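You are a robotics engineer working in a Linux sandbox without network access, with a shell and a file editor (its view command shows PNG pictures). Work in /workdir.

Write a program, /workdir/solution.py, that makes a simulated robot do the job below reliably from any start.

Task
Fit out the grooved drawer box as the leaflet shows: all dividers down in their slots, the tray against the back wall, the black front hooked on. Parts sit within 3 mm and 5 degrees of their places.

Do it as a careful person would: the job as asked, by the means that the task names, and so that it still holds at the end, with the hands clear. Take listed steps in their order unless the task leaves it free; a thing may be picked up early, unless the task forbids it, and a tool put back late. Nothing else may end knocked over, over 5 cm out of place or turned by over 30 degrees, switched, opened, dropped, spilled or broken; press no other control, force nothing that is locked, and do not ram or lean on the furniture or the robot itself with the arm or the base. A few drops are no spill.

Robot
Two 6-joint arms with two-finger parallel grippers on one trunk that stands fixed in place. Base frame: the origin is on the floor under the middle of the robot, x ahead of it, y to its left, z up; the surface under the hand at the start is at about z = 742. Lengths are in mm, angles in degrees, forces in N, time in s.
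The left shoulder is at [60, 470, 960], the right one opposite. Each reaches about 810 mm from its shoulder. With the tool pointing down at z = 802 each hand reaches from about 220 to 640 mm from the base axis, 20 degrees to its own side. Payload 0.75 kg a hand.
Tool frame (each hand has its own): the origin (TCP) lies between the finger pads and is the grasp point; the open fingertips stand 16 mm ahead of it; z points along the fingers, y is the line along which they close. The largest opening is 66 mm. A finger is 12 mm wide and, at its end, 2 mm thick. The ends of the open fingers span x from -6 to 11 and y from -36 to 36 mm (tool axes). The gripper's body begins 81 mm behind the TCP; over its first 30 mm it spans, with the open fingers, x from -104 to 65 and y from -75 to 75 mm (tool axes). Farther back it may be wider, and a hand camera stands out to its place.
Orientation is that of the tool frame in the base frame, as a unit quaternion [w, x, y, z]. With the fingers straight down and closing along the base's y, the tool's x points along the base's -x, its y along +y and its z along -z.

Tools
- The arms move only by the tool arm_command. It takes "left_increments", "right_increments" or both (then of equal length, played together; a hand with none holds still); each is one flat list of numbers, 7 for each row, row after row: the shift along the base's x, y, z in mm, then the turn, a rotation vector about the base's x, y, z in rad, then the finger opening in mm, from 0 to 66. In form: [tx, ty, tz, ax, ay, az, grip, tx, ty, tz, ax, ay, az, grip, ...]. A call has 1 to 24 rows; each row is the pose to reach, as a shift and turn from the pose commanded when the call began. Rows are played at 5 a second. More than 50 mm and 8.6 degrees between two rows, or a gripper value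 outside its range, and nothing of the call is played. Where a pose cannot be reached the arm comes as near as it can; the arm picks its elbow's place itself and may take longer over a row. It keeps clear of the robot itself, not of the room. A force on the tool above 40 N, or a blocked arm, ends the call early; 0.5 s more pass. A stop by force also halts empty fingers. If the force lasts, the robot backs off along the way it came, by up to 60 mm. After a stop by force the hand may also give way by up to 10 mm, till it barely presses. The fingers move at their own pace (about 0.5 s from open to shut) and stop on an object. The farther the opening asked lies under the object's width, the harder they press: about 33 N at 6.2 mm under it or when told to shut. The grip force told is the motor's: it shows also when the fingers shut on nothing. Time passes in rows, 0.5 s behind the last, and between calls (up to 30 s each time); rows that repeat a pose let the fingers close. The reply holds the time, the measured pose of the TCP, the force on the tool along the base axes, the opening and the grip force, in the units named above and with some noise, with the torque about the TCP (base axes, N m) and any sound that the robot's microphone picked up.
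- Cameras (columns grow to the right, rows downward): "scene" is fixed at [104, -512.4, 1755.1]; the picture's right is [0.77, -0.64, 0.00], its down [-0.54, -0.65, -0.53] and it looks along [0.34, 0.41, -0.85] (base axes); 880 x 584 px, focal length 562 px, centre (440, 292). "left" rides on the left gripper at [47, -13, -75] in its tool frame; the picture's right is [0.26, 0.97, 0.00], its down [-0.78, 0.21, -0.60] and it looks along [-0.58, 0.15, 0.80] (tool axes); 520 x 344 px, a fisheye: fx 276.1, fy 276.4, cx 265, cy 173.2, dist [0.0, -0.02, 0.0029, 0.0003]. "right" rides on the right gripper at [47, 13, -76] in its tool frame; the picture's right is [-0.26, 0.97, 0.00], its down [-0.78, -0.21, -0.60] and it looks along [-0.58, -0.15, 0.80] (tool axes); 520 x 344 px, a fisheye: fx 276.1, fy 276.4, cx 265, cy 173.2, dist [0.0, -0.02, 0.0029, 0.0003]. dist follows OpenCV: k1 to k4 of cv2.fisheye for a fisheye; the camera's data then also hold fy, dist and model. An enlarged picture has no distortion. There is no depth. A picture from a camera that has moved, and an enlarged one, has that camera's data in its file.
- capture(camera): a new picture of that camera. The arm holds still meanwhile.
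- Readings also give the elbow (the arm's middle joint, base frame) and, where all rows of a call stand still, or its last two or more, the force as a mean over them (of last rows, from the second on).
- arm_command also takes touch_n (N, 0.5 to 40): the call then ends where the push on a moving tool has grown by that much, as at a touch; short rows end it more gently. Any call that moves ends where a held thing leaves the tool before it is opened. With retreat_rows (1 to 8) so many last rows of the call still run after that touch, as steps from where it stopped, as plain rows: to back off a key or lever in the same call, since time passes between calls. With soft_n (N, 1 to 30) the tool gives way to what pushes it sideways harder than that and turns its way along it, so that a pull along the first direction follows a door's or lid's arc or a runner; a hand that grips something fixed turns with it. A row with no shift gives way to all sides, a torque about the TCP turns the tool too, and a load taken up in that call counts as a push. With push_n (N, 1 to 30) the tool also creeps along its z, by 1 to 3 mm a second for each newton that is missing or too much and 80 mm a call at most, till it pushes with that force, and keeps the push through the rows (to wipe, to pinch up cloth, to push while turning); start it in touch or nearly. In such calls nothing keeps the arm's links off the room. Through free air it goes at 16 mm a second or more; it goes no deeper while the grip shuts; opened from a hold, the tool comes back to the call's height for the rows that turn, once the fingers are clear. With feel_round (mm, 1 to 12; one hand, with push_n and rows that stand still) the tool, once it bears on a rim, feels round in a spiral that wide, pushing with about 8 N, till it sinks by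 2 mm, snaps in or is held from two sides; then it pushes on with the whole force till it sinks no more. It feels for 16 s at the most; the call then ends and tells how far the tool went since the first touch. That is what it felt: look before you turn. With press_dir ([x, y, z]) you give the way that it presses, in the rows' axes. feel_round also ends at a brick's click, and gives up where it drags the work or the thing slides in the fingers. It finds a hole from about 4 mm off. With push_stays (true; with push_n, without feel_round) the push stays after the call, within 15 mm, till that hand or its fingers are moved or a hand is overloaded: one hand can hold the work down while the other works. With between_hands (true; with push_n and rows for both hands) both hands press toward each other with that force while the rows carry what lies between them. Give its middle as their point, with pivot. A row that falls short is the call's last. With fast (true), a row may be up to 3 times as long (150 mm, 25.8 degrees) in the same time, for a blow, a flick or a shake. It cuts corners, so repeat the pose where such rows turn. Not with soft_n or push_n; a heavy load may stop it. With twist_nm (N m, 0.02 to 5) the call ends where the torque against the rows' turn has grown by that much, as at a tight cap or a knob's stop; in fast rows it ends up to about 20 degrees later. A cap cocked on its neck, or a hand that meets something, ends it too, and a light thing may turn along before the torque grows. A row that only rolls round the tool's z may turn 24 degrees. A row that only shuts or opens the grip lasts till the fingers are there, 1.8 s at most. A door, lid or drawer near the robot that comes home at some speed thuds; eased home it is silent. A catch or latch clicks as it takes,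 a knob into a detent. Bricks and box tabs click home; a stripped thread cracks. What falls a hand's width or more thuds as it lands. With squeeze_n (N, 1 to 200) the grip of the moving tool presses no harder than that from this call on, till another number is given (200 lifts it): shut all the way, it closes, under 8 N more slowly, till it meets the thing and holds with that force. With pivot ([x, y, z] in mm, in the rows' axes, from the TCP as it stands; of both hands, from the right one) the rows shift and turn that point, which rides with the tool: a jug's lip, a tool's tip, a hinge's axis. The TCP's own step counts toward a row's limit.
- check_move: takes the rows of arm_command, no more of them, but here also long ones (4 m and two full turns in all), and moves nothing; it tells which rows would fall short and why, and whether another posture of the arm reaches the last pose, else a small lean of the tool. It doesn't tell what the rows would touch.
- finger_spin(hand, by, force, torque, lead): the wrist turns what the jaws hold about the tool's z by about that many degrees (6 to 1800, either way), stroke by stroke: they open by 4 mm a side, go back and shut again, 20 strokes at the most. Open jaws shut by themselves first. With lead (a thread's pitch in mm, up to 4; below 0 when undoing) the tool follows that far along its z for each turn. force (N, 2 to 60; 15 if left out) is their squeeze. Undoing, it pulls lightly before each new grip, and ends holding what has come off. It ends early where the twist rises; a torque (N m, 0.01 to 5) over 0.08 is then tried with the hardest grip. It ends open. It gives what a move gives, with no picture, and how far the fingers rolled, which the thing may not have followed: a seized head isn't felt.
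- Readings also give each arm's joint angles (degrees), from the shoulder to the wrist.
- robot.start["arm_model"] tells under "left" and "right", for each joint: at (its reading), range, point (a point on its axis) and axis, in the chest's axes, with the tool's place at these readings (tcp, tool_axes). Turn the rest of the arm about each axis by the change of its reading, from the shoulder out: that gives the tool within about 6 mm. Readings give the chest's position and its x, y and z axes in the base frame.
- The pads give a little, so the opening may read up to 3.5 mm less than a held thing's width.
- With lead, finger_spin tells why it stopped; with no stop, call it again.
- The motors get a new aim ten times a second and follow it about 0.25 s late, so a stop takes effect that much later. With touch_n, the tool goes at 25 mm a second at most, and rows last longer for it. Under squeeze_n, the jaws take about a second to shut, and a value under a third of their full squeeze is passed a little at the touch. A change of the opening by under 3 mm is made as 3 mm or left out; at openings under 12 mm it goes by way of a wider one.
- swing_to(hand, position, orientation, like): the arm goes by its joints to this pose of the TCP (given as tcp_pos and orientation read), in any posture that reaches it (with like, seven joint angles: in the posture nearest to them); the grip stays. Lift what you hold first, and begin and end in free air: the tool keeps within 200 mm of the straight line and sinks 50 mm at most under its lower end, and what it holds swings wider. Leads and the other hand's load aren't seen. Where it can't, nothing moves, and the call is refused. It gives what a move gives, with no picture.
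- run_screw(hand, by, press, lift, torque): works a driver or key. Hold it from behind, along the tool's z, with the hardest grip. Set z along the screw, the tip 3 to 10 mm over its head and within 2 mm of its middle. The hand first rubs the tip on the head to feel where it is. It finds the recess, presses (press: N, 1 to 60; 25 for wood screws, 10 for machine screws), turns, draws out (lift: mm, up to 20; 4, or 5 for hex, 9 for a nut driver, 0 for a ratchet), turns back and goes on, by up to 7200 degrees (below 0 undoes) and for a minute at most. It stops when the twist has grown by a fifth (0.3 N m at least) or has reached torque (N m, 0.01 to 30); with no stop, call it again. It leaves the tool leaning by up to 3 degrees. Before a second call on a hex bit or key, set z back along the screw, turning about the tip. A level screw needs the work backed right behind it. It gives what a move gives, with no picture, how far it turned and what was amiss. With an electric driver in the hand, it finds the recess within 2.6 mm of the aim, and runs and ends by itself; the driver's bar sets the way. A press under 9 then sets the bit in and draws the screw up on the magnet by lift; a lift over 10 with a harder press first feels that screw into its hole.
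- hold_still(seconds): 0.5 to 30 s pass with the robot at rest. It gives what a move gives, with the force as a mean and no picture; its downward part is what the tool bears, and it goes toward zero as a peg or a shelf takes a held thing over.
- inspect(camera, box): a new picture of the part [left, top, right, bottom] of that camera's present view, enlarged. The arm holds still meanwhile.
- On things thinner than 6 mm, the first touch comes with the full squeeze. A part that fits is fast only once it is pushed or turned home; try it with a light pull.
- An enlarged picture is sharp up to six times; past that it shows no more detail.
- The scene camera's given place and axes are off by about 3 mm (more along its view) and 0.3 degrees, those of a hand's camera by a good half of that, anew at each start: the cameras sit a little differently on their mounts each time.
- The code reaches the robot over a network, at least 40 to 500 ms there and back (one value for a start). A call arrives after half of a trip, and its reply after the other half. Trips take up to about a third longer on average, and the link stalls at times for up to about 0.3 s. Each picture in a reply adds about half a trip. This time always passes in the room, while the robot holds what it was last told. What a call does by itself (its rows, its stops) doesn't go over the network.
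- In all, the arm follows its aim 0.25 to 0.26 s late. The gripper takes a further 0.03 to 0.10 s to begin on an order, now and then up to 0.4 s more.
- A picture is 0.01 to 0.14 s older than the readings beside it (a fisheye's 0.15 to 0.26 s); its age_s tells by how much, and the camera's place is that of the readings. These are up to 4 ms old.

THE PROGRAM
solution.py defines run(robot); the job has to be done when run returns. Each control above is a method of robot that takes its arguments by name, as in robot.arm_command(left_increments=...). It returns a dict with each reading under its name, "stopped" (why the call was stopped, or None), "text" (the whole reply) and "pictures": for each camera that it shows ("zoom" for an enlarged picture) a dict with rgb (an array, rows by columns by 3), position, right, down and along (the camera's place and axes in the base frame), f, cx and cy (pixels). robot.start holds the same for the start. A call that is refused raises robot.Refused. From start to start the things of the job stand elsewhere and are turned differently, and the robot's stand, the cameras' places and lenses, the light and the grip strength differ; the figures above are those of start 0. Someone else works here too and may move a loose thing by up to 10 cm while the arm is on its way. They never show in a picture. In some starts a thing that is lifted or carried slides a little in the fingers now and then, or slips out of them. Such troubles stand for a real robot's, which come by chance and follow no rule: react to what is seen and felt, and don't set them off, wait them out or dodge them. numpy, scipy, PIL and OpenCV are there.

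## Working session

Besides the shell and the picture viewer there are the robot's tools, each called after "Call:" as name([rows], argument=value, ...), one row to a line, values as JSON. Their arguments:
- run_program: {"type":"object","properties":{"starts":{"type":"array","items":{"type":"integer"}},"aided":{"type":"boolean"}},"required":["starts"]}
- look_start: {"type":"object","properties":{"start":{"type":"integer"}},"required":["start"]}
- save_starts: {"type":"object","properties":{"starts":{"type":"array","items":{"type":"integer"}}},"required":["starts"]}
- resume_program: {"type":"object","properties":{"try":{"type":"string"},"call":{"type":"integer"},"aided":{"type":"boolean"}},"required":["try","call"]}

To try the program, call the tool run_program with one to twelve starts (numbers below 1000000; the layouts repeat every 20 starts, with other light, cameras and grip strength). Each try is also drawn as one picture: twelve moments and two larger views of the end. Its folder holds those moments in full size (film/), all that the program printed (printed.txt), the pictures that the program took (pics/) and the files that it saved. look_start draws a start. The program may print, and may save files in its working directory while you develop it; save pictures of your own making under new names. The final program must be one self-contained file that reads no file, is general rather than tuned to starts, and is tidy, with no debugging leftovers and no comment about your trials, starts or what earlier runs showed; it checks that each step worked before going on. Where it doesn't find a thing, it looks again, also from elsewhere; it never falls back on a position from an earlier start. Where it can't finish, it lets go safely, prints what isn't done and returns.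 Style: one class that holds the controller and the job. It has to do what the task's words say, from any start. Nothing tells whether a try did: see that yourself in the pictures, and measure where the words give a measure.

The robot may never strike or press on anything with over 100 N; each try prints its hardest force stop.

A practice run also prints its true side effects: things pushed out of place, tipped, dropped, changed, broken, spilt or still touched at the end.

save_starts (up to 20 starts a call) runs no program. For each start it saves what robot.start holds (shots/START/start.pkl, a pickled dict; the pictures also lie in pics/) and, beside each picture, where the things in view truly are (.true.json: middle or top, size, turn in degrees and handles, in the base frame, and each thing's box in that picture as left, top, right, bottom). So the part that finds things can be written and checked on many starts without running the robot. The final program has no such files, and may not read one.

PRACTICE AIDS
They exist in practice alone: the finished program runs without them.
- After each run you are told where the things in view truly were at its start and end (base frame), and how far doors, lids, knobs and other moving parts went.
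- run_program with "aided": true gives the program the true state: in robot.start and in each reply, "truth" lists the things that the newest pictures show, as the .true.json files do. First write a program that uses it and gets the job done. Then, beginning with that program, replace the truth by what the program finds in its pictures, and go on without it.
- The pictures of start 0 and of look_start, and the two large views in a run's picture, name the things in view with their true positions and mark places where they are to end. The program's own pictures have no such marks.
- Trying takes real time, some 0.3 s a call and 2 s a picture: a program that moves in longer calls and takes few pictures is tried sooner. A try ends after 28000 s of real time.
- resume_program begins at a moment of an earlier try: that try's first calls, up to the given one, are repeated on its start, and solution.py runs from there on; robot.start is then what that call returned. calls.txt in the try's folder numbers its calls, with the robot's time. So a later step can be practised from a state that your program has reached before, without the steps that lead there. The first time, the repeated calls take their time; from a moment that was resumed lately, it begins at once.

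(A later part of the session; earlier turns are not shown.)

```bash
cd /workdir/work; cat src/6_look.py; cat q2.py; cat ed.py
```

```text
    # ------------------------------------------------------------ looking

    def photograph(self, camera, points):
        """An enlarged view of these points, or None where the camera does not face them."""
        lens = self.lenses[camera]
        M, J = self.locate(camera)
        size = np.array(lens["rgb"].shape[1::-1])
        u = lens_pixels(lens, carry(inverse(M), points))
        margin = 5 + 2 * lens["f"] * np.sqrt(np.trace(J[3:] @ self.cov @ J[3:].T) / 3)
        middle, half = (u.max(0) + u.min(0)) / 2, np.maximum(np.ptp(u, axis=0) / 2 + margin, size / 12)
        low, high = np.clip(middle - half, 0, size), np.clip(middle + half, 0, size)
        if (high - low).min() < 25:
            return None
        hand = camera.split()[0]
        picture = self.robot.inspect(camera=hand, box=[int(v) for v in (*low, *high)])["pictures"]["zoom"]
        return make_view(camera, picture, M)

    def screens(self, camera, without=()):
        """The blocks that may hide something from a camera."""
        return np.concatenate([self.solids(self.things(without), 0.3)] + [
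            self.arm_solids(hand, grow=4, lens=not camera.startswith(hand)) for hand in HANDS])

    def sees(self, camera, eye, points, screens):
        """Which points a camera at this pose has in its frame and not behind these blocks."""
        free = in_frame(self.lenses[camera], carry(inverse(eye), points))
        for some in np.array_split(np.nonzero(free)[0], 1 + free.sum() // 1000):
            free[some] = ~hidden(eye[:3, 3], points[some], screens)
        return free

    def shown(self, view, points, sought=()):
        """Which of a fine grid of points the view shows, free of the arms and of known things."""
        coarse = points[::3, ::3]
        screens = self.screens(view.camera, sought)
        screens[:, :, 4] += 4
        free = (self.sees(view.camera, view.pose, coarse.reshape(-1, 3), screens).reshape(coarse.shape[:2])
                & in_picture(view, pixels(view, coarse), 2))
        return free.repeat(3, 0).repeat(3, 1)[:points.shape[0], :points.shape[1]]

    def visible(self, camera, eye, name, moved=np.eye(4), screens=None):
        """The edge samples of a thing that a camera at this pose would see, were it so moved."""
        members = self.members(name)
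        edges = np.concatenate([carry_edges(self.where(part), self.frames[part].shape.edges)
                                for part in members])
        edges = edges[in_frame(self.lenses[camera], carry(inverse(eye) @ moved, edges[:, :3]))]
        unmoved = carry(inverse(moved), eye[None, :3, 3])[0]
        edges = edges[~hidden(unmoved, edges[:, :3], self.solids(members, -0.15))]
        screens = self.screens(camera, members) if screens is None else screens
        edges = edges[~hidden(eye[:3, 3], carry(moved, edges[:, :3]), screens)]
        across = 0.4 * edge_slopes(unmoved, edges, 0)[:, :3]
        behind = edges[:, :3] + 9 * unit(edges[:, :3] - unmoved)
        crease = np.logical_and(*(hidden(unmoved, behind + side * across, self.solids(members))
                                  for side in (1, -1)))
        edges[crease, 6] *= 0.4
        return edges

    def relation(self, view, name):
        """A thing's pose, and the twist about it that each unknown gives it against the camera."""
        (view.pose, K), (M, J) = self.locate(view.camera), self.locate(name)
        return M, adjoint(shift(*-M[:3, 3])) @ (J - K)

    def sights(self, views, name, moved=np.eye(4)):
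        """The views that would show enough of a thing so moved, each with the edges that it shows."""
        found = []
        for view in views:
            view.pose = self.where(view.camera)
            edges = self.visible(view.camera, view.pose, name, moved)
            edges = edges[in_picture(view, pixels(view, carry(moved, edges[:, :3])), 3)]
            if len(edges) >= 4:
                found.append((view, edges))
        return found if sum(len(edges) for _, edges in found) >= 10 else []

    def match(self, views, name, suspect=None, doubt=None):
        """Where these views show a thing, with some more doubt on a frame; None if too little shows."""
        sights = self.sights(views, name)
        if not sights:
            return None
        M, G = self.relation(sights[0][0], name)
        prior = G @ self.cov @ G.T
        if suspect:
            H = G[:, self.frames[suspect].at]
            prior += H @ self.about_grip(suspect, doubt) @ H.T
        twist = rough_fit(sights, M[:3, 3], prior, self.rng)
        sights = self.sights(views, name, motion(twist, M[:3, 3]))
        return fine_fit(sights, M[:3, 3], prior, twist) if sights else None

    def accept(self, name, found):
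        view = found.views[0]
        M, G = self.relation(view, name)
        seen = inverse(view.pose) @ motion(found.twist, M[:3, 3]) @ M
        for _ in range(3):
            link = self.cov @ G.T
            self.correct(link @ np.linalg.solve(G @ link, difference(view.pose @ seen, M)))
            M, G = self.relation(view, name)
        trust = np.clip((found.score - POOR_FIT) / (SURE_FIT - POOR_FIT), 0.1, 1) ** 3
        for view, information in zip(found.views, trust * np.array(found.information)):
            G = self.relation(view, name)[1]
            link = self.cov @ G.T
            self.cov -= link @ np.linalg.solve(np.eye(6) + information @ G @ link, information) @ link.T
        self.cov = (self.cov + self.cov.T) / 2
        if self.is_doubtful(name):
            self.weigh_side(found.views, name)

    def weigh_side(self, views, name):
        """Gathers evidence on which way round a nearly symmetric thing stands."""
        M, frame = self.where(name), self.frames[name]
        for sign, moved in (1, np.eye(4)), (-1, M @ HALF_TURN @ inverse(M)):
            for view, edges in self.sights(views, name, moved):
                frame.side += sign * (edge_offsets(view, carry_edges(moved, edges), 1.2)[1] - 0.4).sum()
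        if frame.side < 0:
            self.turn_round(name)

    def fit(self, views, name, in_place=False):
        """Takes in what views show of a thing; gives the fit's score, or 0 if it is hidden.

        A poor fit is tried again, on the thought that the thing has moved or that the arm is misread.
        """
        found = self.match(views, name)
        if found is None:
            return 0
        parent, camera, suspects = self.frames[name].parent, views[0].camera, []
        if parent in HANDS or found.score < SURE_FIT and not in_place:
            suspects.append((name, ALONG if parent in HOLDERS else SLID if parent else MOVED, 0.06))
        if parent is None and found.score < SURE_FIT and camera != "scene":
            suspects.append((camera.split()[0] + " joints", JOINT_ERRORS / 2, 0.12))
        best, blame = found.score, None
        for suspect, doubt, margin in suspects:
            other = self.match(views, name, suspect, doubt)
            if other and other.count > 0.7 * found.count:
                worth = other.score - 0.01 * other.surprise - margin
                if worth > max(best, POOR_FIT):
                    best, blame = worth, (other, suspect, doubt)
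        if blame:
            found = blame[0]
            self.loosen(*blame[1:])
        if found.score > POOR_FIT:
            self.accept(name, found)
        return found.score

    def look(self, cameras, names):
        """Looks at things with these cameras; gives each thing's best score."""
        return self.study([self.photograph(camera, self.outline(names)) for camera in cameras], names)

    def look_closely(self, cameras, names):
        """The same, with pictures of just the ends of the last thing, where they show."""
        M, views = self.where(names[-1]), []
        for camera in cameras:
            seen = carry(inverse(M), self.visible(camera, self.where(camera), names[-1])[:, :3])
            regions = [region for region in end_regions(self.frames[names[-1]].shape)
                       if ((seen[:, 0] > region[0, 0]) & (seen[:, 0] < region[-1, 0])).sum() >= 5]
            if regions and camera == "scene":
                regions = [np.concatenate(regions)]
            views += [self.photograph(camera, carry(M, region)) for region in regions]
        return self.study(views, names)

    def study(self, views, names):
        """Fits the first thing camera by camera, which places them, and the others in all views at once."""
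        self.rest()
        views, best = list(filter(None, views)), 0
        for camera in "scene", "left camera", "right camera":
            some = [view for view in views if view.camera == camera]
            best = max(best, self.fit(some, names[0], in_place=best > SURE_FIT + 0.1))
        return {names[0]: best, **{name: self.fit(views, name) for name in names[1:]}}

    def is_doubtful(self, name):
        frame = self.frames[name]
        return frame.shape.sided and frame.side < 25 and not self.holds_parts(name)

    def holds_parts(self, name):
        return any(frame.parent == name for frame in self.frames.values())

    def outlooks(self, hand, target, distances=(330, 420)):
        """Tool poses, within reach and clear of everything, from which the camera faces a point."""
        mount = inverse(self.frames[hand + " camera"].local)
        tools = np.array([
            shift(*target) @ turn(2, around * DEG) @ turn(1, (180 - lean) * DEG) @ shift(z=-distance)
            @ turn(2, roll * DEG) @ turn(0, -14 * DEG) @ mount
            for around, lean, distance, roll in product(
                range(0, 360, 30), (12, 26, 38, 50), distances, range(0, 360, 60))])
        q = joints(hand, tools)
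        near = np.linalg.norm(wrist_of(tools) - SHOULDER[hand], axis=1) < 585
        tools = tools[near & (q > LOWEST + 0.1).all(1) & (q < HIGHEST - 0.1).all(1)]
        tools = tools[self.rng.permutation(len(tools))[:150]]
        return tools[self.clearance(hand, tools, self.obstacles(hand), 66) > 50] if len(tools) else tools

    def watch(self, hand, name, elsewhere=False):
        """Moves an empty hand to where its camera, with the scene's, tells best how a part sits.

        A held part is to be seen both where it is and down in its seat.
        """
        self.jaws(hand, 66)
        camera, M, host = hand + " camera", self.where(name), PARTS[name].host
        ends = carry(M, PARTS[name].shape.tips) - M[:3, 3]
        lever = np.concatenate([adjoint(shift(*-end))[:3] for end in ends])
        loose = np.linalg.inv(spread(3, 3, 3, 2, 2, 2))
        mount, scene, other = self.frames[camera].local, self.where("scene"), other_hand(hand)
        moves = [(1.0, np.eye(4))]
        if self.held(other) == name:
            moves.append((0.5, self.where(host) @ PARTS[name].seat @ inverse(M)))
        stages = [(weight, [(thing, moved if thing == name else np.eye(4), np.concatenate([
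            self.solids(self.things([thing, name]), 0.3),
            self.arm_solids(other, moved @ self.where(other), 6)])) for thing in (name, host)])
            for weight, moved in moves]

        def information(source, eye, tool, things):
            own = self.arm_solids(hand, tool, 8, lens=source == "scene")
            total = np.zeros((6, 6))
            for thing, moved, screens in things:
                edges = self.visible(source, eye, thing, moved, np.concatenate([screens, own]))
                slopes = edge_slopes(carry(inverse(moved), eye[None, :3, 3])[0], edges, M[:3, 3])
                total += np.linalg.inv((slopes.T * edges[:, 6] * 4) @ slopes + 0.1 * loose)
            return np.linalg.inv(total)

        here, ranked = self.where(hand), []
        earlier = information(camera, here @ mount, here, stages[0][1]) if elsewhere else 0
        tools = list(self.outlooks(hand, M[:3, 3])[:50])
        if not elsewhere and self.clearance(hand, here[None], self.obstacles(hand))[0] > 35:
            tools.append(here)
        for tool in tools:
            away = np.abs(joints(hand, tool) - joints(hand, here)).max()
            cost = 0.1 * away + 0.2 * (away > 0)
            for weight, things in stages:
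                known = (loose + information(camera, tool @ mount, tool, things)
                         + 0.6 * information("scene", scene, tool, things) + (weight == 1) * earlier)
                cost += weight * np.log(np.trace(lever @ np.linalg.solve(known, lever.T)))
            if not elsewhere or away > 0.3:
                ranked.append((cost, tool))
        for _, tool in sorted(ranked, key=lambda option: option[0])[:8]:
            if tool is here or self.route(hand, tool)[0] < 10 and self.travel(hand, tool, make_way=False):
                return

    def spot(self, view, name, area, least):
        """Searches what a view shows of some points on the table for a standing thing."""
        low, high = area[:, :2].min(0) - 10, area[:, :2].max(0) + 10
        before = self.where(name)
        sought = [name, *self.members(name), *(self.done if name == "box" else ())]
        view.pose = self.where(view.camera)
        points, rgb = plan_view(view, TABLE, low - 100, high + 100, 6.0)
        free = self.shown(view, points, sought)
        if free.sum() < 300:
            return False
        view.table = np.median(tones(rgb)[free], 0)
        pieces = [(self.frames[part].shape, inverse(before) @ self.where(part)) for part in self.members(name)]
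        others = self.solids(self.things(sought))
        for score, M in sightings(view, pieces, MAT if name == "box" else TABLE, low, high,
                                  lambda points: self.shown(view, points, sought)):
            if M[:2, 0] @ before[:2, 0] < 0:
                M = M @ HALF_TURN
            if (score > 0.8 and gap(M[:3, 3] + [[0, 0, 15]], others)[0] > 22
                    and self.confirm(view.camera, name, M, before[2, 3] < 0, least)):
                return True
        self.add(name, None, before, STANDING)
        return False

    def confirm(self, camera, name, M, either_way, least):
        """Takes a close look at a sighting and keeps it if its score is at least so high."""
        self.add(name, None, M, STANDING)
        view = self.photograph(camera, self.outline([name]))
        fits = []
        for place in (M, M @ HALF_TURN)[:1 + (either_way and name in HOLDERS)] if view else ():
            self.add(name, None, place, STANDING)
            found = self.match([view], name)
            if found and found.score > least and found.count >= 25:
                fits.append((found, place))
        if fits:
            found, place = max(fits, key=lambda fit: fit[0].score)
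            self.add(name, None, place, STANDING)
            self.accept(name, found)
        return bool(fits)

    def scout(self, hands, points, need):
        """Takes an empty hand to where its camera shows most of what is needed; gives that camera."""
        options = []
        for hand in (hand for hand in hands if not self.held(hand)):
            self.jaws(hand, 66)
            camera, things = hand + " camera", self.solids(self.things(), 10)
            for target in points[self.rng.choice(len(points), 3, p=need / need.sum())]:
                tools = self.outlooks(hand, target, (430, 520))
                for tool in tools[tools[:, 2, 3] > 1040][:20]:
                    eye = tool @ self.frames[camera].local
                    free = self.sees(camera, eye, points, np.concatenate(
                        [things, self.arm_solids(hand, tool, 12, lens=False)]))
                    way = unit(eye[:3, 3] - points)
                    options.append((free * need @ (way[:, 2] * (way @ eye[:3, 2])) ** 2, hand, tool))
        for _, hand, tool in sorted(options, key=lambda option: -option[0])[:8]:
            if self.route(hand, tool)[0] < 10 and self.travel(hand, tool):
                return hand + " camera"
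        return "scene"

    def calibrate(self, hand):
        """Learns how far an arm's readings are off, by looking at the box from two places."""
        points, good = self.outline(["box"]), 0
        for _ in range(6):
            view = self.photograph(self.scout([hand], points, np.ones(len(points))), points)
            self.rest()
            if view and self.fit([view], "box", in_place=True) > SURE_FIT:
                good += 1
            else:
                self.look(["scene"], ["box"])
            if good == 2:
                return

    def find(self, *names):
        """Searches for standing things with the scene camera, then with the hands' cameras
        wherever few pictures have reached; first of all near the place where one stood."""
        missing, seen = list(names), np.zeros(len(SEARCH_GRID))
        last = self.where(names[0])[:3, 3]
        for attempt in range(14):
            near = (np.abs(SEARCH_GRID - last).max(1) < 130) | (last[2] < 0) | (attempt > 4)
            points = SEARCH_GRID[near]
            camera = self.scout(HANDS, points, 0.3 ** seen[near]) if attempt % 5 else "scene"
            sought = [part for name in missing for part in (name, *self.members(name))]
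            screens = self.screens(camera, sought)
            screens[:, :, 4] += 12
            free = self.sees(camera, self.where(camera), points, screens)
            seen[near] += free
            view = self.photograph(camera, points[free]) if free.sum() > 10 else None
            missing = [name for name in missing
                       if not (view and self.spot(view, name, points[free], 0.66 - 0.013 * attempt))]
            if not missing:
                return
        raise RuntimeError(f"the {missing[0]} was not found")

    def resting_poses(self, name, last, scatter, count=4000):
        """Random poses in which a part that fell from a pose could have come to rest."""
        form, rng = PARTS[name].shape, self.rng
        floor = cv2.dilate(relief(self.solids(self.things([name]))), np.ones((3, 3)))
        middle = shift(z=form.height / 2)
        points = carry(inverse(middle), form.edges[::1 + len(form.edges) // 150, :3])
        spots = (last @ middle)[:2, 3] + rng.normal(0, scatter, (count, 2)) * rng.random((count, 1))
        heading = turn(2, np.arctan2(last[1, 0], last[0, 0])
                       + rng.normal(0, scatter / 130, count) * rng.random(count))
        heading[:, :2, 3] = spots
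        roll = turn(0, np.where(rng.random(count) < 0.6, rng.integers(-1, 2, count) * np.pi / 2,
                                rng.uniform(-2, 2, count)))
        pitch, height = np.zeros(count), np.full(count, np.inf)
        for step in 0, 15, 15, 10, 7, 5, 3, 2, 1:
            trial = pitch + rng.normal(0, step * DEG, count)
            at = carry(heading @ turn(1, trial) @ roll, points)
            z = (floor[cells_of(at)] - at[..., 2]).max(1)
            pitch, height = np.where(z < height, trial, pitch), np.minimum(z, height)
        heading[:, 2, 3] = height
        return heading @ turn(1, pitch) @ roll @ inverse(middle)

    def seek(self, name):
        """Finds a part that may have fallen: where it was taken from, in its seat, or lying about."""
        plan, frame, last = PARTS[name], self.frames[name], self.where(name)
        form = plan.shape
        upside_down = shift(z=form.height) @ turn(0, np.pi)
        for attempt in range(4):
            self.add(name, None, NOT_FOUND, STANDING)
            poses = self.resting_poses(name, last, 35 + 25 * attempt)
            area = carry(poses[:60], corners(form.solids[:1])).reshape(-1, 3)
            cameras = {"scene", *(self.scout([hand], area, np.ones(len(area))) for hand in HANDS)}
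            views = list(filter(None, [self.photograph(camera, area) for camera in sorted(cameras)]))
            for thing in "box", *(holder for holder in HOLDERS if self.members(holder)):
                self.study(views, [thing])
            others = self.solids(self.things([name]))
            guesses = [(*frame.origin, ALONG if frame.origin[0] else STANDING, 0.05),
                       (plan.host, plan.seat, TOUCHED + PLAY, 0.05)]
            for some in np.array_split(poses, 5):
                local = inverse(self.where("box")) @ likeliest(views, form, some, self.rng)
                guesses += [("box", local, FALLEN, 0), ("box", local @ upside_down, FALLEN, 0)]
            fits = []
            for parent, local, doubt, bonus in guesses:
                self.add(name, parent, local, doubt)
                found, M = self.match(views, name), self.where(name)
                if found and found.score + bonus > SURE_FIT:
                    edges = carry(motion(found.twist, M[:3, 3]) @ M, form.edges[:, :3])
                    if bonus or np.mean(gap(edges, others) < 1) < 0.4:
                        fits.append(((found.score + bonus - 0.4) * found.count ** 0.3,
                                     found, parent, local, doubt, bonus))
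            if fits:
                _, found, parent, local, doubt, bonus = max(fits, key=lambda fit: fit[0])
                self.add(name, parent, local, doubt)
                frame.side, self.fallen = 0.0, not bonus
                self.accept(name, found)
                return
        raise RuntimeError(f"the {name} fell and was not found again")

    def find_leaflet(self):
        """Finds the foot of the standing leaflet and counts it among the fixtures."""
        x, y = self.where("box")[:2, 3]
        low, high = (220, y - 450), (900, y + 450)
        view = self.photograph("scene", np.array(list(product(*zip(low, high), [TABLE]))))
        points, rgb = plan_view(view, TABLE, low, high, 4.0)
        free, tone = self.shown(view, points), tones(rgb)
        light, red, yellow = np.moveaxis(tone - np.median(tone[free & (points[..., 0] < 650)], 0), -1, 0)
        paper = points[largest(free & (light > 0.15) & (red < -0.08) & (yellow < -0.11)
                               & (points[..., 0] > x + 100))]
        foot = shift(self.outline(["box"])[:, 0].max() + 30, y, TABLE)
        width = -300, 300
        if len(paper) > 300:
            lines = []
            for yaw in np.arange(-20, 21) * DEG:
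                local = carry(turn(2, -yaw), paper)
                first = np.percentile(local[:, 0], 0.3)
                lines.append((local[local[:, 0] < first + 10, 1], turn(2, yaw) @ shift(first - 3, 0, TABLE)))
            along, foot = max(lines, key=lambda line: len(line[0]))
            width = min(along.min(), along.max() - 430), max(along.max(), along.min() + 430)
        self.fixtures = np.concatenate([self.fixtures, blocks(
            cuboids([[0, 200, *width, 0, 130], [45, 200, *width, 130, 270]]), foot)])

import sys,dev,glob,re,pickle,numpy as np,tape
from types import SimpleNamespace as R
m=dev.load('main.py')
for tag in sys.argv[1:]:
  run=tape.rundir(tag); last=None
  for n in sorted(int(re.search(r's(\d+)',p.split('/')[-1])[1]) for p in glob.glob(run+'/fits/s*.pkl')):
    S=pickle.load(open(f'{run}/fits/s{n}.pkl','rb')); name=S['names'][-1]
    if n==0 or S['frames'][name]['parent'] not in m.HANDS: continue
    f,views,names=dev.restore(m,tag,n); f.rest=lambda:None; f.study(views,names)
    (M,J),(H,K)=f.locate(name),f.locate(m.PARTS[name].host); s=[]
    for t in m.PARTS[name].shape.tips:
        G=(m.adjoint(m.inverse(M@m.shift(*t)))@(J-K))[:3]; s.append(np.sqrt(np.diag(G@f.cov@G.T)))
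    s=np.max(s,0); e=f.where(m.other_hand(f.frames[name].parent)+' camera')[:3,3]-M[:3,3]
    if name!=last: print('\n',tag,name,end=': ')
    last=name; print(f"{n}{''.join(v.camera[0] for v in views)} {s[0]:.1f}/{s[1]:.1f}/{s[2]:.1f} a{abs(m.unit(e)@M[:3,1]):.1f}",end=', ',flush=True)
def sub(path,old,new,count=1):
    path='/workdir/work/src/'+path
    s=open(path).read(); assert old in s,(path,old); open(path,'w').write(s.replace(old,new,count))
def fn(path,name,new):
    """replaces the method or function of that name"""
    import re
    path='/workdir/work/src/'+path; s=open(path).read()
    m=re.search(r'^( *)def '+name+r'\(.*?(?=^\1(?:def |# ---|@|class )|^(?:def |class |# ---)|\Z)',s,re.M|re.S); assert m,name
    old=m.group(0); tail=old[len(old.rstrip('\n')):]
    open(path,'w').write(s.replace(old,new.strip('\n')+tail if new else ''))
```

```bash
cd /workdir/work; cat src/7a_plan.py src/8_end.py
```

```text
    # ------------------------------------------------------------ planning

    def whim(self):
        """A random addition to a cost, so that a grip that has just failed is not chosen over and over."""
        return self.misses * self.rng.random()

    def options(self, name, hand, ignored=()):
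        """The grips, with their costs, that serve both where a part is and in its seat.

        A grip is the tool's pose in the frame of the part, which may first be turned round.
        """
        form, holder = PARTS[name].shape, self.frames[name].parent
        hold, around, found = form.holds, self.surroundings([name, *ignored]), []
        tools, spot, lean = grips(hold.spots, hold.side, form.height - hold.depth, range(-50, 51, 10))
        usual = (spot / hold.easy) ** 2 + (lean / (30 * DEG)) ** 2 + crowding(seat_room(name, tools))
        for turned in [False] if form.sided else [False, True]:
            M = self.where(name) @ turn(2, np.pi * turned)
            if holder == hand:
                tools = (inverse(M) @ self.where(hand))[None]
                costs = crowding(seat_room(name, tools) + 3) + 2 * turned
            elif holder not in HANDS:
                at = M @ tools
                costs = usual + np.maximum(workable(hand, at), workable(hand, shift(z=50) @ at))
                some = np.isfinite(costs)
                costs[some] += crowding(gap(carry(at[some], hand_points(hold.opening)), around).min(1))
            else:
                break
            found += [Record(cost=cost, grip=tool, turned=turned, hand=hand, start=M @ tool)
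                      for cost, tool in zip(costs, tools) if np.isfinite(cost)]
        return found

    def fitting_cost(self, name, hand, tools):
        """The cost of these grips on a part for putting it into the box where that stands."""
        at = self.where("box") @ seat_in_box(name) @ tools
        room = gap(carry(at, hand_points(40)), self.surroundings([name, "box", *self.done])).min(1)
        above = shift(z=PARTS[name].shape.entry + 15) @ at
        return np.maximum(workable(hand, at), workable(hand, above)) + crowding(room - 6)

    def seat_costs(self, name, boxes):
        """For each pose of the box, the least cost of fitting a part, and the better hand."""
        costs = np.full((2, len(boxes)), np.inf)
        for k, hand in enumerate(HANDS):
            options = self.options(name, hand, ["box", *self.done])
            if options:
                wrists = wrist_of(seat_in_box(name) @ np.array([option.grip for option in options]))
                level = np.float32(carry(boxes, wrists) - SHOULDER[hand])
                rise = level[..., 2] + PARTS[name].shape.entry + 15
                reach = np.hypot(np.hypot(level[..., 0], level[..., 1]), np.maximum(rise, -level[..., 2]))
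                cost = stretch_cost(reach + 4) + [option.cost for option in options]
                if self.frames[name].parent not in ("box", "tray", *HANDS):
                    tips = np.array([option.start @ FINGERTIP for option in options])[:, :3, 3]
                    local = np.float32(carry(np.linalg.inv(boxes), tips))
                    outside = np.linalg.norm(np.maximum(np.abs(local[..., :2]) - (172, 122), 0), axis=-1)
                    below = BOX.height - local[..., 2]
                    cost += np.where(below > 0, crowding(outside - 0.5 * below - 18), 0)
                costs[k] = cost.min(1)
        return costs.min(0), HANDS[costs.min(1).argmin()]

    def choose(self, name):
        """The best hand and grip for a part, with the box where it is; None if there is none."""
        seat, found = self.where("box") @ seat_in_box(name), []
        for hand in HANDS:
            options = self.options(name, hand)
            costs = self.fitting_cost(name, hand, np.array([option.grip for option in options]).reshape(-1, 4, 4))
            for option, cost in zip(options, costs):
                roll = (joints(hand, seat @ option.grip) - joints(hand, option.start))[5]
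                option.cost += cost + 0.1 * roll ** 2 + self.whim()
            found += options
        best = min(found, key=lambda option: option.cost, default=None)
        return best if best and np.isfinite(best.cost) else None

    def onward_cost(self, name, hand, tools):
        """The cost of fitting a part with these grips, or else of the further handover that they need."""
        form = PARTS[name].shape
        turns = [tools] if form.sided else [tools, HALF_TURN @ tools]
        direct = np.min([crowding(seat_room(name, some)) + self.fitting_cost(name, hand, some) for some in turns], 0)
        off_top = np.linalg.norm((tools @ FINGERTIP)[:, :3, 3] - form.height * UP, axis=1)
        return np.minimum(direct, 8 - np.minimum(off_top, 50) / 25)

    def any_grip(self, name):
        """The best hand and pinch of whatever kind for a part as it lies."""
        M, form, around, found = self.where(name), PARTS[name].shape, self.surroundings([name]), []
        for pinch, hand in product(pinches(form, (0, -25, 25)), HANDS):
            at, way = M @ pinch.grips, M[:3, :3] @ pinch.way
            costs = (pinch.costs + 3 * (1 - way[2])
                     + np.maximum(workable(hand, at), workable(hand, shift(*45 * way) @ at)))
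            some = np.nonzero(np.isfinite(costs))[0] if way[2] > 0.2 else []
            if len(some):
                room = np.min([gap(carry(shift(*back * way) @ at[some], hand_points(opening)), around).min(1)
                               for back, opening in ((3, pinch.thickness + 6), (3, pinch.opening),
                                                     (20, pinch.opening), (40, pinch.opening))], 0)
                costs = costs[some] + crowding(room + 1) + 0.5 * self.onward_cost(name, hand, pinch.true[some])
                found += [Record(cost=cost + self.whim(), hand=hand, hold=pinch, grip=pinch.grips[k],
                                 true=pinch.true[k]) for k, cost in zip(some, costs) if np.isfinite(cost)]
        if not found:
            raise RuntimeError(f"no hand can get at the {name} where it lies")
        return min(found, key=lambda option: option.cost)

    def meeting(self, name, giver):
        """A pose in the air for a held part, and the pinch with which the other hand takes it there."""
        taker, form = other_hand(giver), PARTS[name].shape
        held = inverse(self.frames[name].local)
        taken = np.concatenate([blocks(solids, held) for solids in (GRIPPER, LENS, finger_solids(66))])
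        poses = np.array([shift(x, y, 990) @ turn(2, yaw * DEG) @ turn(0, roll * DEG) @ turn(1, pitch * DEG)
                          @ shift(z=-form.height / 2) for x, y, yaw, roll, pitch in product(
                              (330, 400), (-60, 60), range(0, 360, 30), range(0, 360, 45), (-40, 0, 40))])
        giving = workable(giver, poses @ held) + 2 * (1 + (poses @ held)[:, 2, 2]) ** 2
        poses, giving, options, found = poses[np.isfinite(giving)], giving[np.isfinite(giving)], [], []
        for pinch in pinches(form):
            room = gap(carry(pinch.grips, hand_points(pinch.opening)), taken).min(1)
            costs = pinch.costs + crowding(room / 2) + self.onward_cost(name, taker, pinch.grips)
            options += [(cost + self.whim(), pinch, grip) for cost, grip in zip(costs, pinch.grips)]
        for cost, pinch, grip in sorted(options, key=lambda option: option[0])[:40]:
            at = poses @ grip
            costs = (cost + giving + 2 * (1 + at[:, 2, 2]) ** 2
                     + np.maximum(workable(taker, at), workable(taker, poses @ shift(*95 * pinch.way) @ grip)))
            found += [(costs[k], poses[k], pinch, grip) for k in np.argsort(costs)[:8] if np.isfinite(costs[k])]
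        for _, M, pinch, grip in sorted(found, key=lambda option: option[0]):
            if (self.clearance(giver, (M @ held)[None], self.surroundings([name]))[0] > 25
                    and self.clearance(taker, (M @ grip)[None], np.concatenate([
                        self.surroundings([name]), self.arm_solids(giver, M @ held)]), pinch.opening)[0] > 5):
                return M, pinch, grip
        raise RuntimeError(f"the {name} cannot be passed to the other hand")

    def floor_room(self, boxes, outline):
        """For each pose of the box, the gap from an outline on it to what else is on the table."""
        free = np.uint8(relief(self.surroundings(["box", *self.done])) == TABLE)
        distance = 2 * (cv2.distanceTransform(free, cv2.DIST_L2, 5)
                        - cv2.distanceTransform(1 - free, cv2.DIST_L2, 5))
        return np.concatenate([distance[cells_of(carry(some, outline))].min(1)
                               for some in np.array_split(boxes, 20)])

    def box_route(self, names, must_move=False):
        """Poses along which to slide the box for the coming parts; none if it stands well."""
        size = 25, 33, 72
        cells = np.indices(size).reshape(3, -1).T
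        start = np.ravel_multi_index((12, 16, 0), size)
        M = self.where("box")
        boxes = turn(2, np.arctan2(M[1, 0], M[0, 0]) + cells[:, 2] * 5 * DEG)
        boxes[:, :3, 3] = np.c_[M[:2, 3] + (cells[:, :2] - (12, 16)) * 12.0, np.full(len(cells), MAT)]
        room = self.floor_room(boxes, ring((-172, 172), (-122, 122)))
        room = np.minimum(room, boxes[:, 0, 3] - self.nearest)
        free = room >= min(4, room[start])
        toll = 1 + (np.maximum(22 - room, 0) / 8) ** 2
        ways = []
        for step in list(product((-1, 0, 1), repeat=3))[14:]:
            to = np.ravel_multi_index((cells + step).T, size, mode=("clip", "clip", "wrap"))
            at = np.nonzero(free & free[to])[0]
            ways.append((0.05 * np.linalg.norm(step) * (toll[at] + toll[to[at]]) / 2, at, to[at]))
        weight, at, to = map(np.concatenate, zip(*ways))
        graph = coo_matrix((weight, (at, to)), shape=(len(cells),) * 2)
        effort, previous = dijkstra(graph, directed=False, indices=start, return_predecessors=True)
        ends = np.nonzero(np.isfinite(effort) & (cells[:, 2] % 2 == 0) & (cells[:, :2].sum(1) % 2 == 0))[0]
        total = effort[ends] + WORTH_A_MOVE * (ends != start) + 0.2 * toll[ends]
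        total[must_move & (effort[ends] < 0.2)] = np.inf
        weight, first = 1.0, None
        for name in names:
            cost, hand = self.seat_costs(name, boxes[ends])
            if name == "front":
                cost += crowding(self.floor_room(boxes[ends], ring((-215, -172), (-135, 135))) / 2)
            weight = 0.1 if first not in (None, hand) else weight
            total += weight * np.minimum(cost, 7) if first else cost
            first, weight = first or hand, min(weight, 0.6)
        if not np.isfinite(total.min()):
            raise RuntimeError(f"the box has no place where the {names[0]} can be put in")
        path = [ends[total.argmin()]]
        while path[-1] != start:
            path.append(previous[path[-1]])
        path = boxes[path[::-1]]
        smooth = [between(b, between(a, c, 0.5), 0.5) for a, b, c in zip(path, path[1:], path[2:])]
        return [path[0], *smooth, path[-1]] if len(path) > 1 else []

    def wall_grips(self, hand, path):
        """Pinches on the box's walls, with how many poses of a path each can follow and its cost."""
        tools, lean = [], []
        for quarter in range(4):
            spots, side = (range(-135, 136, 45), -116) if quarter % 2 == 0 else (range(-80, 81, 40), -166)
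            some = grips(spots, side, 65, (-40, -20, 0, 20, 40))
            tools.extend(turn(2, quarter * np.pi / 2) @ some[0])
            lean.extend(some[2])
        points = hand_points(BOX.holds.opening)
        inside = self.solids(["box", *self.done])
        shut = hand_points(16)
        around = self.surroundings(["box", *self.done])
        found = []
        for tool, angle in zip(tools, lean):
            along = np.array(path) @ tool
            cost = workable(hand, along)
            cost[1:][np.abs(np.diff(joints(hand, along)[:, 5])) > 1] = np.inf
            if (np.isfinite(cost[1] + workable(hand, shift(z=35) @ along[0]))
                    and gap(carry(along[0], points), inside).min() > 5
                    and gap(carry(along[0], shut), inside).min() > 0):
                cost[gap(carry(along, points), around).min(1) < 10] = np.inf
                count = np.argmin(np.r_[np.isfinite(cost), False])
                if count > 1:
                    found.append(Record(grip=tool, count=count, hand=hand,
                                        cost=0.5 * cost[:count].max() + (angle / (35 * DEG)) ** 2 + self.whim()))
        return found

    def drag_grips(self, path):
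        """The pinches, one for each hand if that can be, that take the box farthest along a path."""
        left, right = ([] if self.held(hand) else self.wall_grips(hand, path) for hand in HANDS)
        pairs = []
        for a, b in product(left, right):
            apart = np.linalg.norm((a.grip - b.grip)[:2, 3])
            if apart > 150:
                count = min(a.count, b.count)
                pairs.append((a.cost + b.cost + 250 / apart + 2 * (count < len(path)) - 0.5 * count, count, a, b))
        for _, count, a, b in sorted(pairs, key=lambda pair: pair[0])[:200]:
            if all(self.clearance("left", (M @ a.grip)[None], self.arm_solids("right", M @ b.grip))[0] > 35
                   for M in (path[0], path[count // 2], path[count - 1])):
                return count, [a, b]
        if not left + right:
            raise RuntimeError("no hand can take hold of the box")
        best = min(left + right, key=lambda one: one.cost - 0.5 * min(one.count, 6))
        return min(best.count, 6), [best]


    # ------------------------------------------------------------ the job

    def survey(self):
        for hand in HANDS:
            self.park(hand)
        self.find("box")
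        for hand in HANDS:
            self.calibrate(hand)
            self.park(hand)
        self.find("divider rack", "front holder", "tray", "small holder")
        self.find_leaflet()
        self.nearest = self.where("box")[0, 3] - MAT_ROOM

    def review(self):
        """Looks once more at the parts that can still be reached, and refits any that has shifted."""
        for name in "tray", "front":
            self.oversee(name, "right")
            if not self.is_seated(name):
                self.done.remove(name)
                self.place(name)

    def put_back(self, hand):
        """Sets a held part down where it came from, or else on whatever is below it, and lets go."""
        name = self.held(hand)
        frame = self.frames[name]
        home = self.where(frame.origin[0]) @ frame.origin[1] @ inverse(frame.local)
        if not (np.isfinite(workable(hand, home)) and self.travel(hand, shift(z=45) @ home)):
            points = carry(self.where(name), frame.shape.edges[:, :3])
            floor = relief(self.surroundings([name]))[cells_of(points)]
            home = shift(z=(floor - points[:, 2]).max()) @ self.where(hand)
        self.glide(hand, home, 4, learn=False)
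        self.attach(name, None)
        self.withdraw(hand, min(self.arms[hand].opening + LET_GO, 66), 70 * UP)

    def work(self):
        try:
            self.survey()
            for name in PARTS:
                self.place(name)
            self.review()
        except (RuntimeError, self.robot.Refused) as trouble:
            print(f"Stopped: {trouble}.")
        for hand in filter(self.held, HANDS):
            with suppress(InterruptedError):
                self.put_back(hand)
        for hand in HANDS:
            self.park(hand)
        missing = [name for name in PARTS if name not in self.done]
        print("Not fitted: " + ", ".join(missing) if missing else "All parts are fitted.")


def run(robot):
    DrawerFitter(robot).work()
```

```bash
cd /workdir/work; cat src/7b_job.py src/4_state.py
```

```text
    # ------------------------------------------------------------ taking hold

    def supports(self, name):
        """What a thing stands in, from the table up, and the thing itself."""
        parent = self.frames[name].parent
        return [name] if parent in (None, *HANDS) else [*self.supports(parent), name]

    def has_stayed(self, name, before, limit):
        change = difference(self.where(name), before)
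        return np.linalg.norm(change[:3]) < limit and np.linalg.norm(change[3:]) < limit / 150

    def approach(self, hand, name, grip, hold, make_way=True):
        """Brings the open hand before a grip and looks; tells whether the thing is where it was."""
        before, names = self.where(name), self.supports(name)
        self.jaws(hand, 66)
        back = shift(*95 * (before[:3, :3] @ hold.way - UP)) @ before @ grip
        if not self.travel(hand, raised(hand, back, 95, 594), make_way):
            return False
        if self.look(["scene", hand + " camera"], names)[names[0]] < POOR_FIT:
            if self.frames[names[0]].parent is None:
                self.find(names[0])
            return False
        return self.has_stayed(name, before, 15)

    def take(self, hand, name, grip, hold):
        """Brings the fingers astride a wall and shuts them; tells whether they hold it."""
        before = self.where(name)
        way = before[:3, :3] @ hold.way
        lift = shift(*(hold.depth + 12) * way)
        self.jaws(hand, hold.opening)
        self.glide(hand, lift @ before @ grip, 15)
        self.look([hand + " camera"], self.supports(name))
        if self.has_stayed(name, before, 10):
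            goal = self.where(name) @ grip
            self.settle(hand, lift @ goal, 2.0)
            self.glide(hand, goal, 6, learn=False)
            if abs(difference(self.where(hand), goal)[:3] @ way) < 7:
                self.settle(hand, goal, 1.2, tries=2)
            if (abs(difference(self.where(hand), goal)[:3] @ way) < 4
                    and -3.5 < self.jaws(hand, 0) - hold.thickness < 3):
                return True
            self.misses += 1
        self.withdraw(hand, hold.opening, 45 * way)
        return False

    def grasp(self, hand, name, grip, hold, true=None):
        """Takes hold of a part, which goes with the hand from then on and comes to lie true in it."""
        if not (self.approach(hand, name, grip, hold) and self.take(hand, name, grip, hold)):
            return False
        frame, true = self.frames[name], grip if true is None else true
        if frame.parent not in HANDS and not self.fallen:
            frame.origin = frame.parent, frame.local
        off = (inverse(self.where(name) @ grip) @ self.where(hand))[:3, 3] * [1, 0, 1]
        self.add(name, hand, inverse(true @ shift(*off)), np.zeros((6, 6)))
        self.loosen(name, GRIPPED * (4 if self.fallen else 1))
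        return True

    def withdraw(self, hand, opening, way):
        self.jaws(hand, opening)
        self.glide(hand, shift(*way) @ self.where(hand), 10, learn=False)

    def drag(self, path):
        """Slides the box along as much of a path as one hold on its walls allows."""
        count, pinches = self.drag_grips(path)
        hands = [pinch.hand for pinch in pinches]
        if not all(self.approach(pinch.hand, "box", pinch.grip, BOX.holds, pinch is pinches[0])
                   for pinch in pinches):
            return
        if all(self.take(pinch.hand, "box", pinch.grip, BOX.holds) for pinch in pinches):
            grip = {hand: inverse(self.where("box")) @ self.where(hand) for hand in hands}
            path = [self.where("box"), *path[1:count]]
            poses = np.array([between(a, b, share) for a, b in zip(path, path[1:]) for share in (0.5, 1)])
            self.follow({hand: self.aim(hand, shift(z=-1) @ poses @ grip[hand]) for hand in hands}, learn=False)
            M = between(*[self.where(hand) @ inverse(grip[hand]) for hand in (hands[0], hands[-1])], 0.5)
            self.add("box", None, shift(*M[:2, 3], MAT) @ turn(2, np.arctan2(M[1, 0], M[0, 0])), STANDING)
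        holding = [hand for hand in hands if self.arms[hand].grip == 0]
        for hand in holding:
            self.jaws(hand, BOX.holds.opening)
        for hand in holding:
            self.withdraw(hand, BOX.holds.opening, 60 * UP)
        self.jaws(hands[0], 66)
        if self.look(["scene", hands[0] + " camera"], ["box"])["box"] < POOR_FIT:
            self.find("box")

    def shift_box(self, name):
        """Slides the box till this part, and the next ones if possible, can be put in."""
        coming = [name] + [part for part in PARTS if part != name and part not in self.done]
        for attempt in range(7):
            reachable = self.choose(name) is not None
            path = self.box_route(coming, must_move=not reachable)
            if not path or reachable and attempt > 2:
                return
            self.drag(path)

    def pick(self, name):
        """Takes hold of a part and lifts it; gives the hand, or None if that failed."""
        option = self.choose(name)
        if option:
            if option.turned:
                self.turn_round(name)
            taken = self.grasp(option.hand, name, option.grip, PARTS[name].shape.holds)
        elif self.fallen:
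            option = self.any_grip(name)
            taken = self.grasp(option.hand, name, option.grip, option.hold, option.true)
        if not option or not taken:
            return None
        if self.fallen or np.abs(self.ends(name)[:, :2]).max() > 25:
            self.glide(option.hand, shift(z=60) @ self.where(option.hand))
        return option.hand

    def hand_over(self, name, giver):
        """Passes a held part to the other hand; gives the hand that holds it afterwards."""
        taker = other_hand(giver)
        self.travel(giver, self.meeting(name, giver)[0] @ inverse(self.frames[name].local))
        self.oversee(name, giver)
        M, pinch, grip = self.meeting(name, giver)
        self.travel(giver, M @ inverse(self.frames[name].local))
        opening = min(self.arms[giver].opening + STRADDLE, 66)
        if not self.grasp(taker, name, grip, pinch):
            return giver
        self.withdraw(giver, opening, -70 * self.where(giver)[:3, 2])
        return taker

    def regrip(self, name, hand):
        """Passes a held part from hand to hand, or slides the box, till the part can be put in."""
        for _ in range(6):
            option = self.choose(name)
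            if option:
                if option.turned:
                    self.turn_round(name)
                return hand
            if self.options(name, hand) and not self.fallen:
                self.park(hand)
                self.shift_box(name)
            else:
                hand = self.hand_over(name, hand)
        raise RuntimeError(f"the {name} cannot be held so that it goes in")

    # ------------------------------------------------------------ fitting

    def ends(self, name):
        """How far the two tips of a part are from their seats: along, across and above."""
        plan = PARTS[name]
        tips = plan.shape.tips
        return carry(inverse(self.where(plan.host) @ plan.seat) @ self.where(name), tips) - tips

    def is_seated(self, name):
        off = self.ends(name)
        return off[:, 2].max() < 2 and np.linalg.norm(off.mean(0)) < 2.4

    def observe(self, name, hand, touched=False):
        """Looks closely at a part and at what it goes into, and tells whether both were made out.

        A touch may have shifted either.
        """
        names = [*self.supports(PARTS[name].host), name]
        cameras = [other_hand(hand) + " camera", "scene"]
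        self.loosen(name, TOUCHED if touched else CARRIED)
        for host in names[:-1] if touched else ():
            self.loosen(host, NUDGED)
        scores = self.look_closely(cameras, names)
        if scores["box"] < SURE_FIT or scores[name] < POOR_FIT:
            scores = self.look(cameras, names)
        if scores["box"] < POOR_FIT:
            self.find("box")
        return min(scores["box"], scores[name]) > POOR_FIT

    def oversee(self, name, hand, elsewhere=False):
        """Has the free hand take up a good viewpoint and look; tries others if the part is not made out."""
        for attempt in range(3):
            self.watch(other_hand(hand), name, elsewhere or attempt > 0)
            self.look([other_hand(hand) + " camera"], ["box", name])
            if self.observe(name, hand):
                return True
        return False

    def carrying(self, name, height, aside=(0.0, 0.0)):
        """The tool's pose that puts a held part so far above and beside its seat."""
        plan = PARTS[name]
        return self.where(plan.host) @ plan.seat @ shift(*aside, height) @ inverse(self.frames[name].local)

    def hover(self, name, hand, aside):
        """Brings a held part level and close over the rim, by sight."""
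        rim = PARTS[name].shape.entry
        for attempt in range(6):
            off = self.ends(name) - [*aside, rim]
            low = off[:, 2].min()
            if low > 2 and np.abs(off[:, :2]).max() < 2.5 + attempt / 2 and off[:, 2].max() < 14:
                return
            if low < 2:
                self.glide(hand, shift(z=11 - low) @ self.where(hand), 5)
            self.glide(hand, self.carrying(name, rim + 10, aside))
            self.observe(name, hand, touched=low < 2)

    def pass_level(self, name, hand, level, aside):
        """Runs up to a height till the readings show the part true over its slots, then goes on down."""
        def path(heights):
            return {hand: self.aim(hand, np.array([self.carrying(name, level + h, aside) for h in heights]))}

        for attempt in range(10):
            self.arms[hand].onward = None
            if not self.follow(path([9, 12, 12, 9, 6.5, 4]), pause=False):
                return
            miss = np.abs(self.ends(name)[:, :2] - aside).max(0)
            if (miss < np.multiply((0.4, 0.8), 1 + attempt / 8)).all():
                break
        self.follow(path([1.5, -1, -3.5, -6, -8]), learn=False)

    def lower(self, name, hand, aside):
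        """Takes a held part down to its seat, step by step.

        An end that lags rubs or rests on something: the part is then levelled, led a little farther
        from that end's wall, and run up to that height again.
        """
        rim, lean, setbacks, before = PARTS[name].shape.entry, 0.0, 0, np.inf
        while setbacks < 8:
            heights = self.ends(name)[:, 2]
            top, lag = heights.max(), heights[1] - heights[0]
            if top < min(2 + 0.5 * setbacks, 3.5):
                return True
            if top < min(rim - 3, before - 2) and abs(lag) < 3.5:
                step = 7 if top > rim - 7 else 16
                self.glide(hand, self.carrying(name, top - step if top > step + 3 else -2, (lean, aside)),
                           3, learn=False)
            else:
                if top < rim + 2:
                    setbacks += 1
                    lean = (np.clip(lean - 0.4 * np.sign(lag), -1.2, 1.2) if abs(lag) > 2
                            else (0, 0, 0.5, -0.5)[setbacks % 4])
                    self.glide(hand, self.carrying(name, top + 2, (lean, aside)), 3, learn=False)
                    if top > rim - 6 or setbacks % 2 == 0:
                        self.oversee(name, hand, elsewhere=True)
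                elif np.isfinite(before):
                    setbacks += 1
                if top > rim - 6:
                    top = rim
                    self.hover(name, hand, (lean, aside))
                self.pass_level(name, hand, top, (lean, aside))
            before = top
            self.observe(name, hand, touched=True)
        return False

    def insert(self, name, hand):
        """Carries a part over its seat, unless it is there, puts it in and lets go."""
        plan = PARTS[name]
        form = plan.shape
        aside = -5.0 if name == "tray" else 0.0
        if np.abs(self.ends(name)[:, :2]).max() > 25 or self.ends(name)[:, 2].max() > form.entry + 40:
            self.travel(hand, self.carrying(name, form.entry + 30, (0, -12 if name == "front" else aside)))
        if not self.oversee(name, hand):
            raise RuntimeError(f"the {name} cannot be made out in the hand")
        if self.ends(name)[:, 2].min() > form.entry:
            self.hover(name, hand, (0, aside))
            if len(self.visible("scene", self.where("scene"), name)) < 0.12 * len(form.edges):
                self.oversee(name, hand, elsewhere=True)
        if not self.lower(name, hand, aside) and self.ends(name)[:, 2].max() > form.entry - 8:
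            return
        if name == "tray":
            self.glide(hand, self.carrying(name, 0, (0, 3)), 3, learn=False)
            self.observe(name, hand, touched=True)
        self.attach(name, plan.host)
        self.withdraw(hand, form.holds.thickness + LET_GO, 70 * UP)
        if not (self.observe(name, hand, touched=True) and self.is_seated(name)):
            self.oversee(name, hand, elsewhere=True)

    def place(self, name):
        """Fetches a part and fits it, till it is seen to sit in its place."""
        self.misses, self.fallen = 0, False
        for attempt in range(12):
            try:
                hand = self.frames[name].parent
                if hand not in HANDS:
                    if self.misses and attempt % 2 == 0:
                        self.seek(name)
                    if not self.fallen:
                        self.shift_box(name)
                    hand = self.pick(name)
                if hand:
                    self.insert(name, self.regrip(name, hand))
            except InterruptedError as slip:
                print(f"The {name} slipped out of the fingers.")
                self.withdraw(*slip.args, PARTS[name].shape.holds.thickness + LET_GO, 70 * UP)
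                self.seek(name)
            if self.frames[name].parent == PARTS[name].host and self.is_seated(name):
                self.done.append(name)
                return
        raise RuntimeError(f"the {name} did not go in")

# ---------------------------------------------------------------- the controller and the job

ARM_SLACK = spread(0.9, 0.9, 0.9, 0.25, 0.25, 0.25)
JOINT_ERRORS = np.diag(np.square([0.8, 0.8, 1.0, 2.5, 2.5, 2.5]) * DEG ** 2)
STANDING = spread(8, 8, 0.4, 0.15, 0.15, 3)
NUDGED = spread(1.5, 1.5, 0.1, 0.03, 0.03, 0.4)
MOVED = spread(45, 45, 0, 0, 0, 12)
PLAY = spread(1.5, 0.6, 0.2, 0.7, 0.1, 0.3)
CARRIED = spread(0.1, 0.05, 0.1, 0.05, 0.1, 0.05)
TOUCHED = spread(0.3, 0.15, 1.0, 0.4, 2.5, 0.2)
SLID = spread(7, 0.5, 7, 1.5, 12, 0.5)
ALONG = spread(8, 0.5, 0.3, 2, 0.3, 0.3)
FALLEN = spread(8, 2, 2, 8, 2, 2)
GRIPPED = spread(2.5, 1.5, 2.5, 2.5, 2.5, 1)
NOT_FOUND = shift(z=-1000)
WORTH_A_MOVE = 1.5
MAT_ROOM = 130.0  # how far the box may come toward the robot with its middle still on the mat
POOR_FIT, SURE_FIT = 0.4, 0.55


class DrawerFitter:
    """Looks, plans and moves. A RuntimeError from any step means that the job cannot go on."""

    def __init__(self, robot):
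        self.robot = robot
        self.rng = np.random.default_rng(0)
        self.frames, self.cov = {}, np.zeros((0, 0))
        self.arms, self.lenses = {}, {}
        self.done = []
        self.nearest = None
        self.misses, self.fallen = 0, False
        self.fixtures = blocks(np.concatenate([TABLE_TOP, MOUNTING]), np.eye(4))
        pictures = robot.start["pictures"]
        self.lenses["scene"] = pictures["scene"]
        self.add("scene", None, camera_pose(pictures["scene"]), spread(4, 4, 7, 0.35, 0.35, 0.35))
        for hand in HANDS:
            tool = self.read_tool(robot.start, hand)
            mount = inverse(tool) @ camera_pose(pictures[hand])
            self.arms[hand] = Record(q=joints(hand, tool), command=tool, adrift=True, onward=None,
                                     posture=robot.start[hand + "_joint angles"], grip=66.0,
                                     opening=66.0, sag=SAG.copy(), friction=FRICTION.copy())
            self.lenses[hand + " camera"] = pictures[hand]
            self.add(hand + " base", None, np.eye(4), spread(2, 2, 2, 0.08, 0.08, 0.1))
            self.add(hand + " joints", hand + " base", np.zeros(6), JOINT_ERRORS)
            self.add(hand, hand + " joints", np.eye(4), ARM_SLACK)
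            self.add(hand + " camera", hand, mount, spread(2, 2, 2, 0.25, 0.25, 0.25))
        for name, form in {"box": BOX, "tray": TRAY, **HOLDERS}.items():
            self.add(name, None, NOT_FOUND, STANDING, form)
        for name, plan in PARTS.items():
            if plan.holder:
                self.add(name, plan.holder, plan.stored, PLAY, plan.shape)
            self.frames[name].origin = plan.holder, self.frames[name].local

    # ------------------------------------------------------------ what is known

    def add(self, name, parent, local, doubt, form=None):
        """Enters a frame with its pose in its parent's, or forgets what was known of it."""
        if name not in self.frames:
            self.frames[name] = Record(at=slice(len(self.cov), len(self.cov) + 6), shape=form, side=0.0)
            self.cov = block_diag(self.cov, doubt)
        frame = self.frames[name]
        frame.parent, frame.local = parent, local
        self.cov[frame.at] = self.cov[:, frame.at] = 0
        self.cov[frame.at, frame.at] = doubt

    def locate(self, name):
        """The pose of a frame, and the twist that each unknown gives it."""
        if name is None:
            return np.eye(4), np.zeros((6, len(self.cov)))
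        frame = self.frames[name]
        M, J = self.locate(frame.parent)
        if frame.local.ndim == 2:
            M = M @ frame.local
            J[:, frame.at] = adjoint(M)
            return M, J
        hand = name.split()[0]
        chain = [M @ link for link in links(hand, self.arms[hand].q + frame.local)]
        J[:, frame.at] = np.transpose([adjoint(link)[:, 3 + axis]
                                       for link, axis in zip(chain, (2, 1, 1, 2, 1, 2))])
        return chain[-1] @ shift(z=WRIST), J

    def where(self, name):
        return self.locate(name)[0]

    def correct(self, change):
        for frame in self.frames.values():
            step = change[frame.at]
            frame.local = frame.local @ motion(step) if frame.local.ndim == 2 else frame.local + step

    def transform(self, name, rows):
        """Replaces a frame's unknowns by these combinations of all unknowns."""
        A = np.eye(len(self.cov))
        A[self.frames[name].at] = rows
        self.cov = A @ self.cov @ A.T

    def attach(self, name, parent, turned=np.eye(4)):
        """From now on the thing goes with another parent; its axes may be turned as well."""
        (M, J), (P, K) = self.locate(name), self.locate(parent)
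        M = M @ turned
        self.transform(name, adjoint(inverse(M)) @ (J - K))
        self.frames[name].parent, self.frames[name].local = parent, inverse(P) @ M

    def turn_round(self, name):
        self.attach(name, self.frames[name].parent, HALF_TURN)
        self.frames[name].side *= -1

    def about_grip(self, name, doubt):
        """The doubt of a held thing is given at the fingertips, that of any other at its own foot."""
        frame = self.frames[name]
        if frame.parent not in HANDS:
            return doubt
        A = adjoint(inverse(frame.local) @ FINGERTIP)
        return A @ doubt @ A.T

    def loosen(self, name, doubt):
        at = self.frames[name].at
        self.cov[at, at] += self.about_grip(name, doubt)

    def things(self, without=()):
        return [name for name, frame in self.frames.items() if frame.shape and name not in without]

    def held(self, hand):
        return next((name for name in self.things() if self.frames[name].parent == hand), None)

    def members(self, name):
        """A holder is seen by the parts that stand in it."""
        if name in HOLDERS:
            return [part for part in self.things() if self.frames[part].parent == name]
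        return [name]

    def outline(self, names):
        return np.concatenate([carry(self.where(part), corners(self.frames[part].shape.solids))
                               for name in names for part in self.members(name)])

    def solids(self, names, grow=0.0):
        return np.concatenate([np.zeros((0, 3, 5))] + [
            blocks(self.frames[name].shape.solids, self.where(name), grow) for name in names])

    def arm_solids(self, hand, tool=None, grow=0.0, lens=True):
        tool = self.where(hand) if tool is None else tool
        chain = links(hand, joints(hand, tool))
        fingers = finger_solids(self.arms[hand].opening)
        return np.concatenate([blocks(UPPER_ARM, chain[1], grow), blocks(LOWER_ARM, chain[2], grow),
                               blocks(GRIPPER, tool, grow), blocks(LENS[:int(lens)], tool, grow),
                               blocks(fingers, tool, grow / 2)])

    def surroundings(self, without):
        return np.concatenate([self.fixtures, self.solids(self.things(without))])

    def obstacles(self, hand):
        return np.concatenate([self.surroundings([self.held(hand)]), self.arm_solids(other_hand(hand), grow=15)])

    def clearance(self, hand, tools, solid, opening=None):
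        """For each tool pose, the least gap from the arm and its load to these blocks."""
        points = hand_points(self.arms[hand].opening if opening is None else opening)
        load = self.held(hand)
        if load:
            frame = self.frames[load]
            points = np.concatenate([points, carry(frame.local, frame.shape.edges[::3, :3])])
        q = joints(hand, tools)
        forearm = (shift(*SHOULDER[hand]) @ turn(2, q[:, 0]) @ turn(1, q[:, 1]) @ shift(*ELBOW)
                   @ turn(1, q[:, 2]))
        points = np.concatenate([carry(tools, points), carry(forearm, corners(LOWER_ARM))], 1)
        return np.array([gap(row, solid).min() for row in points])
```

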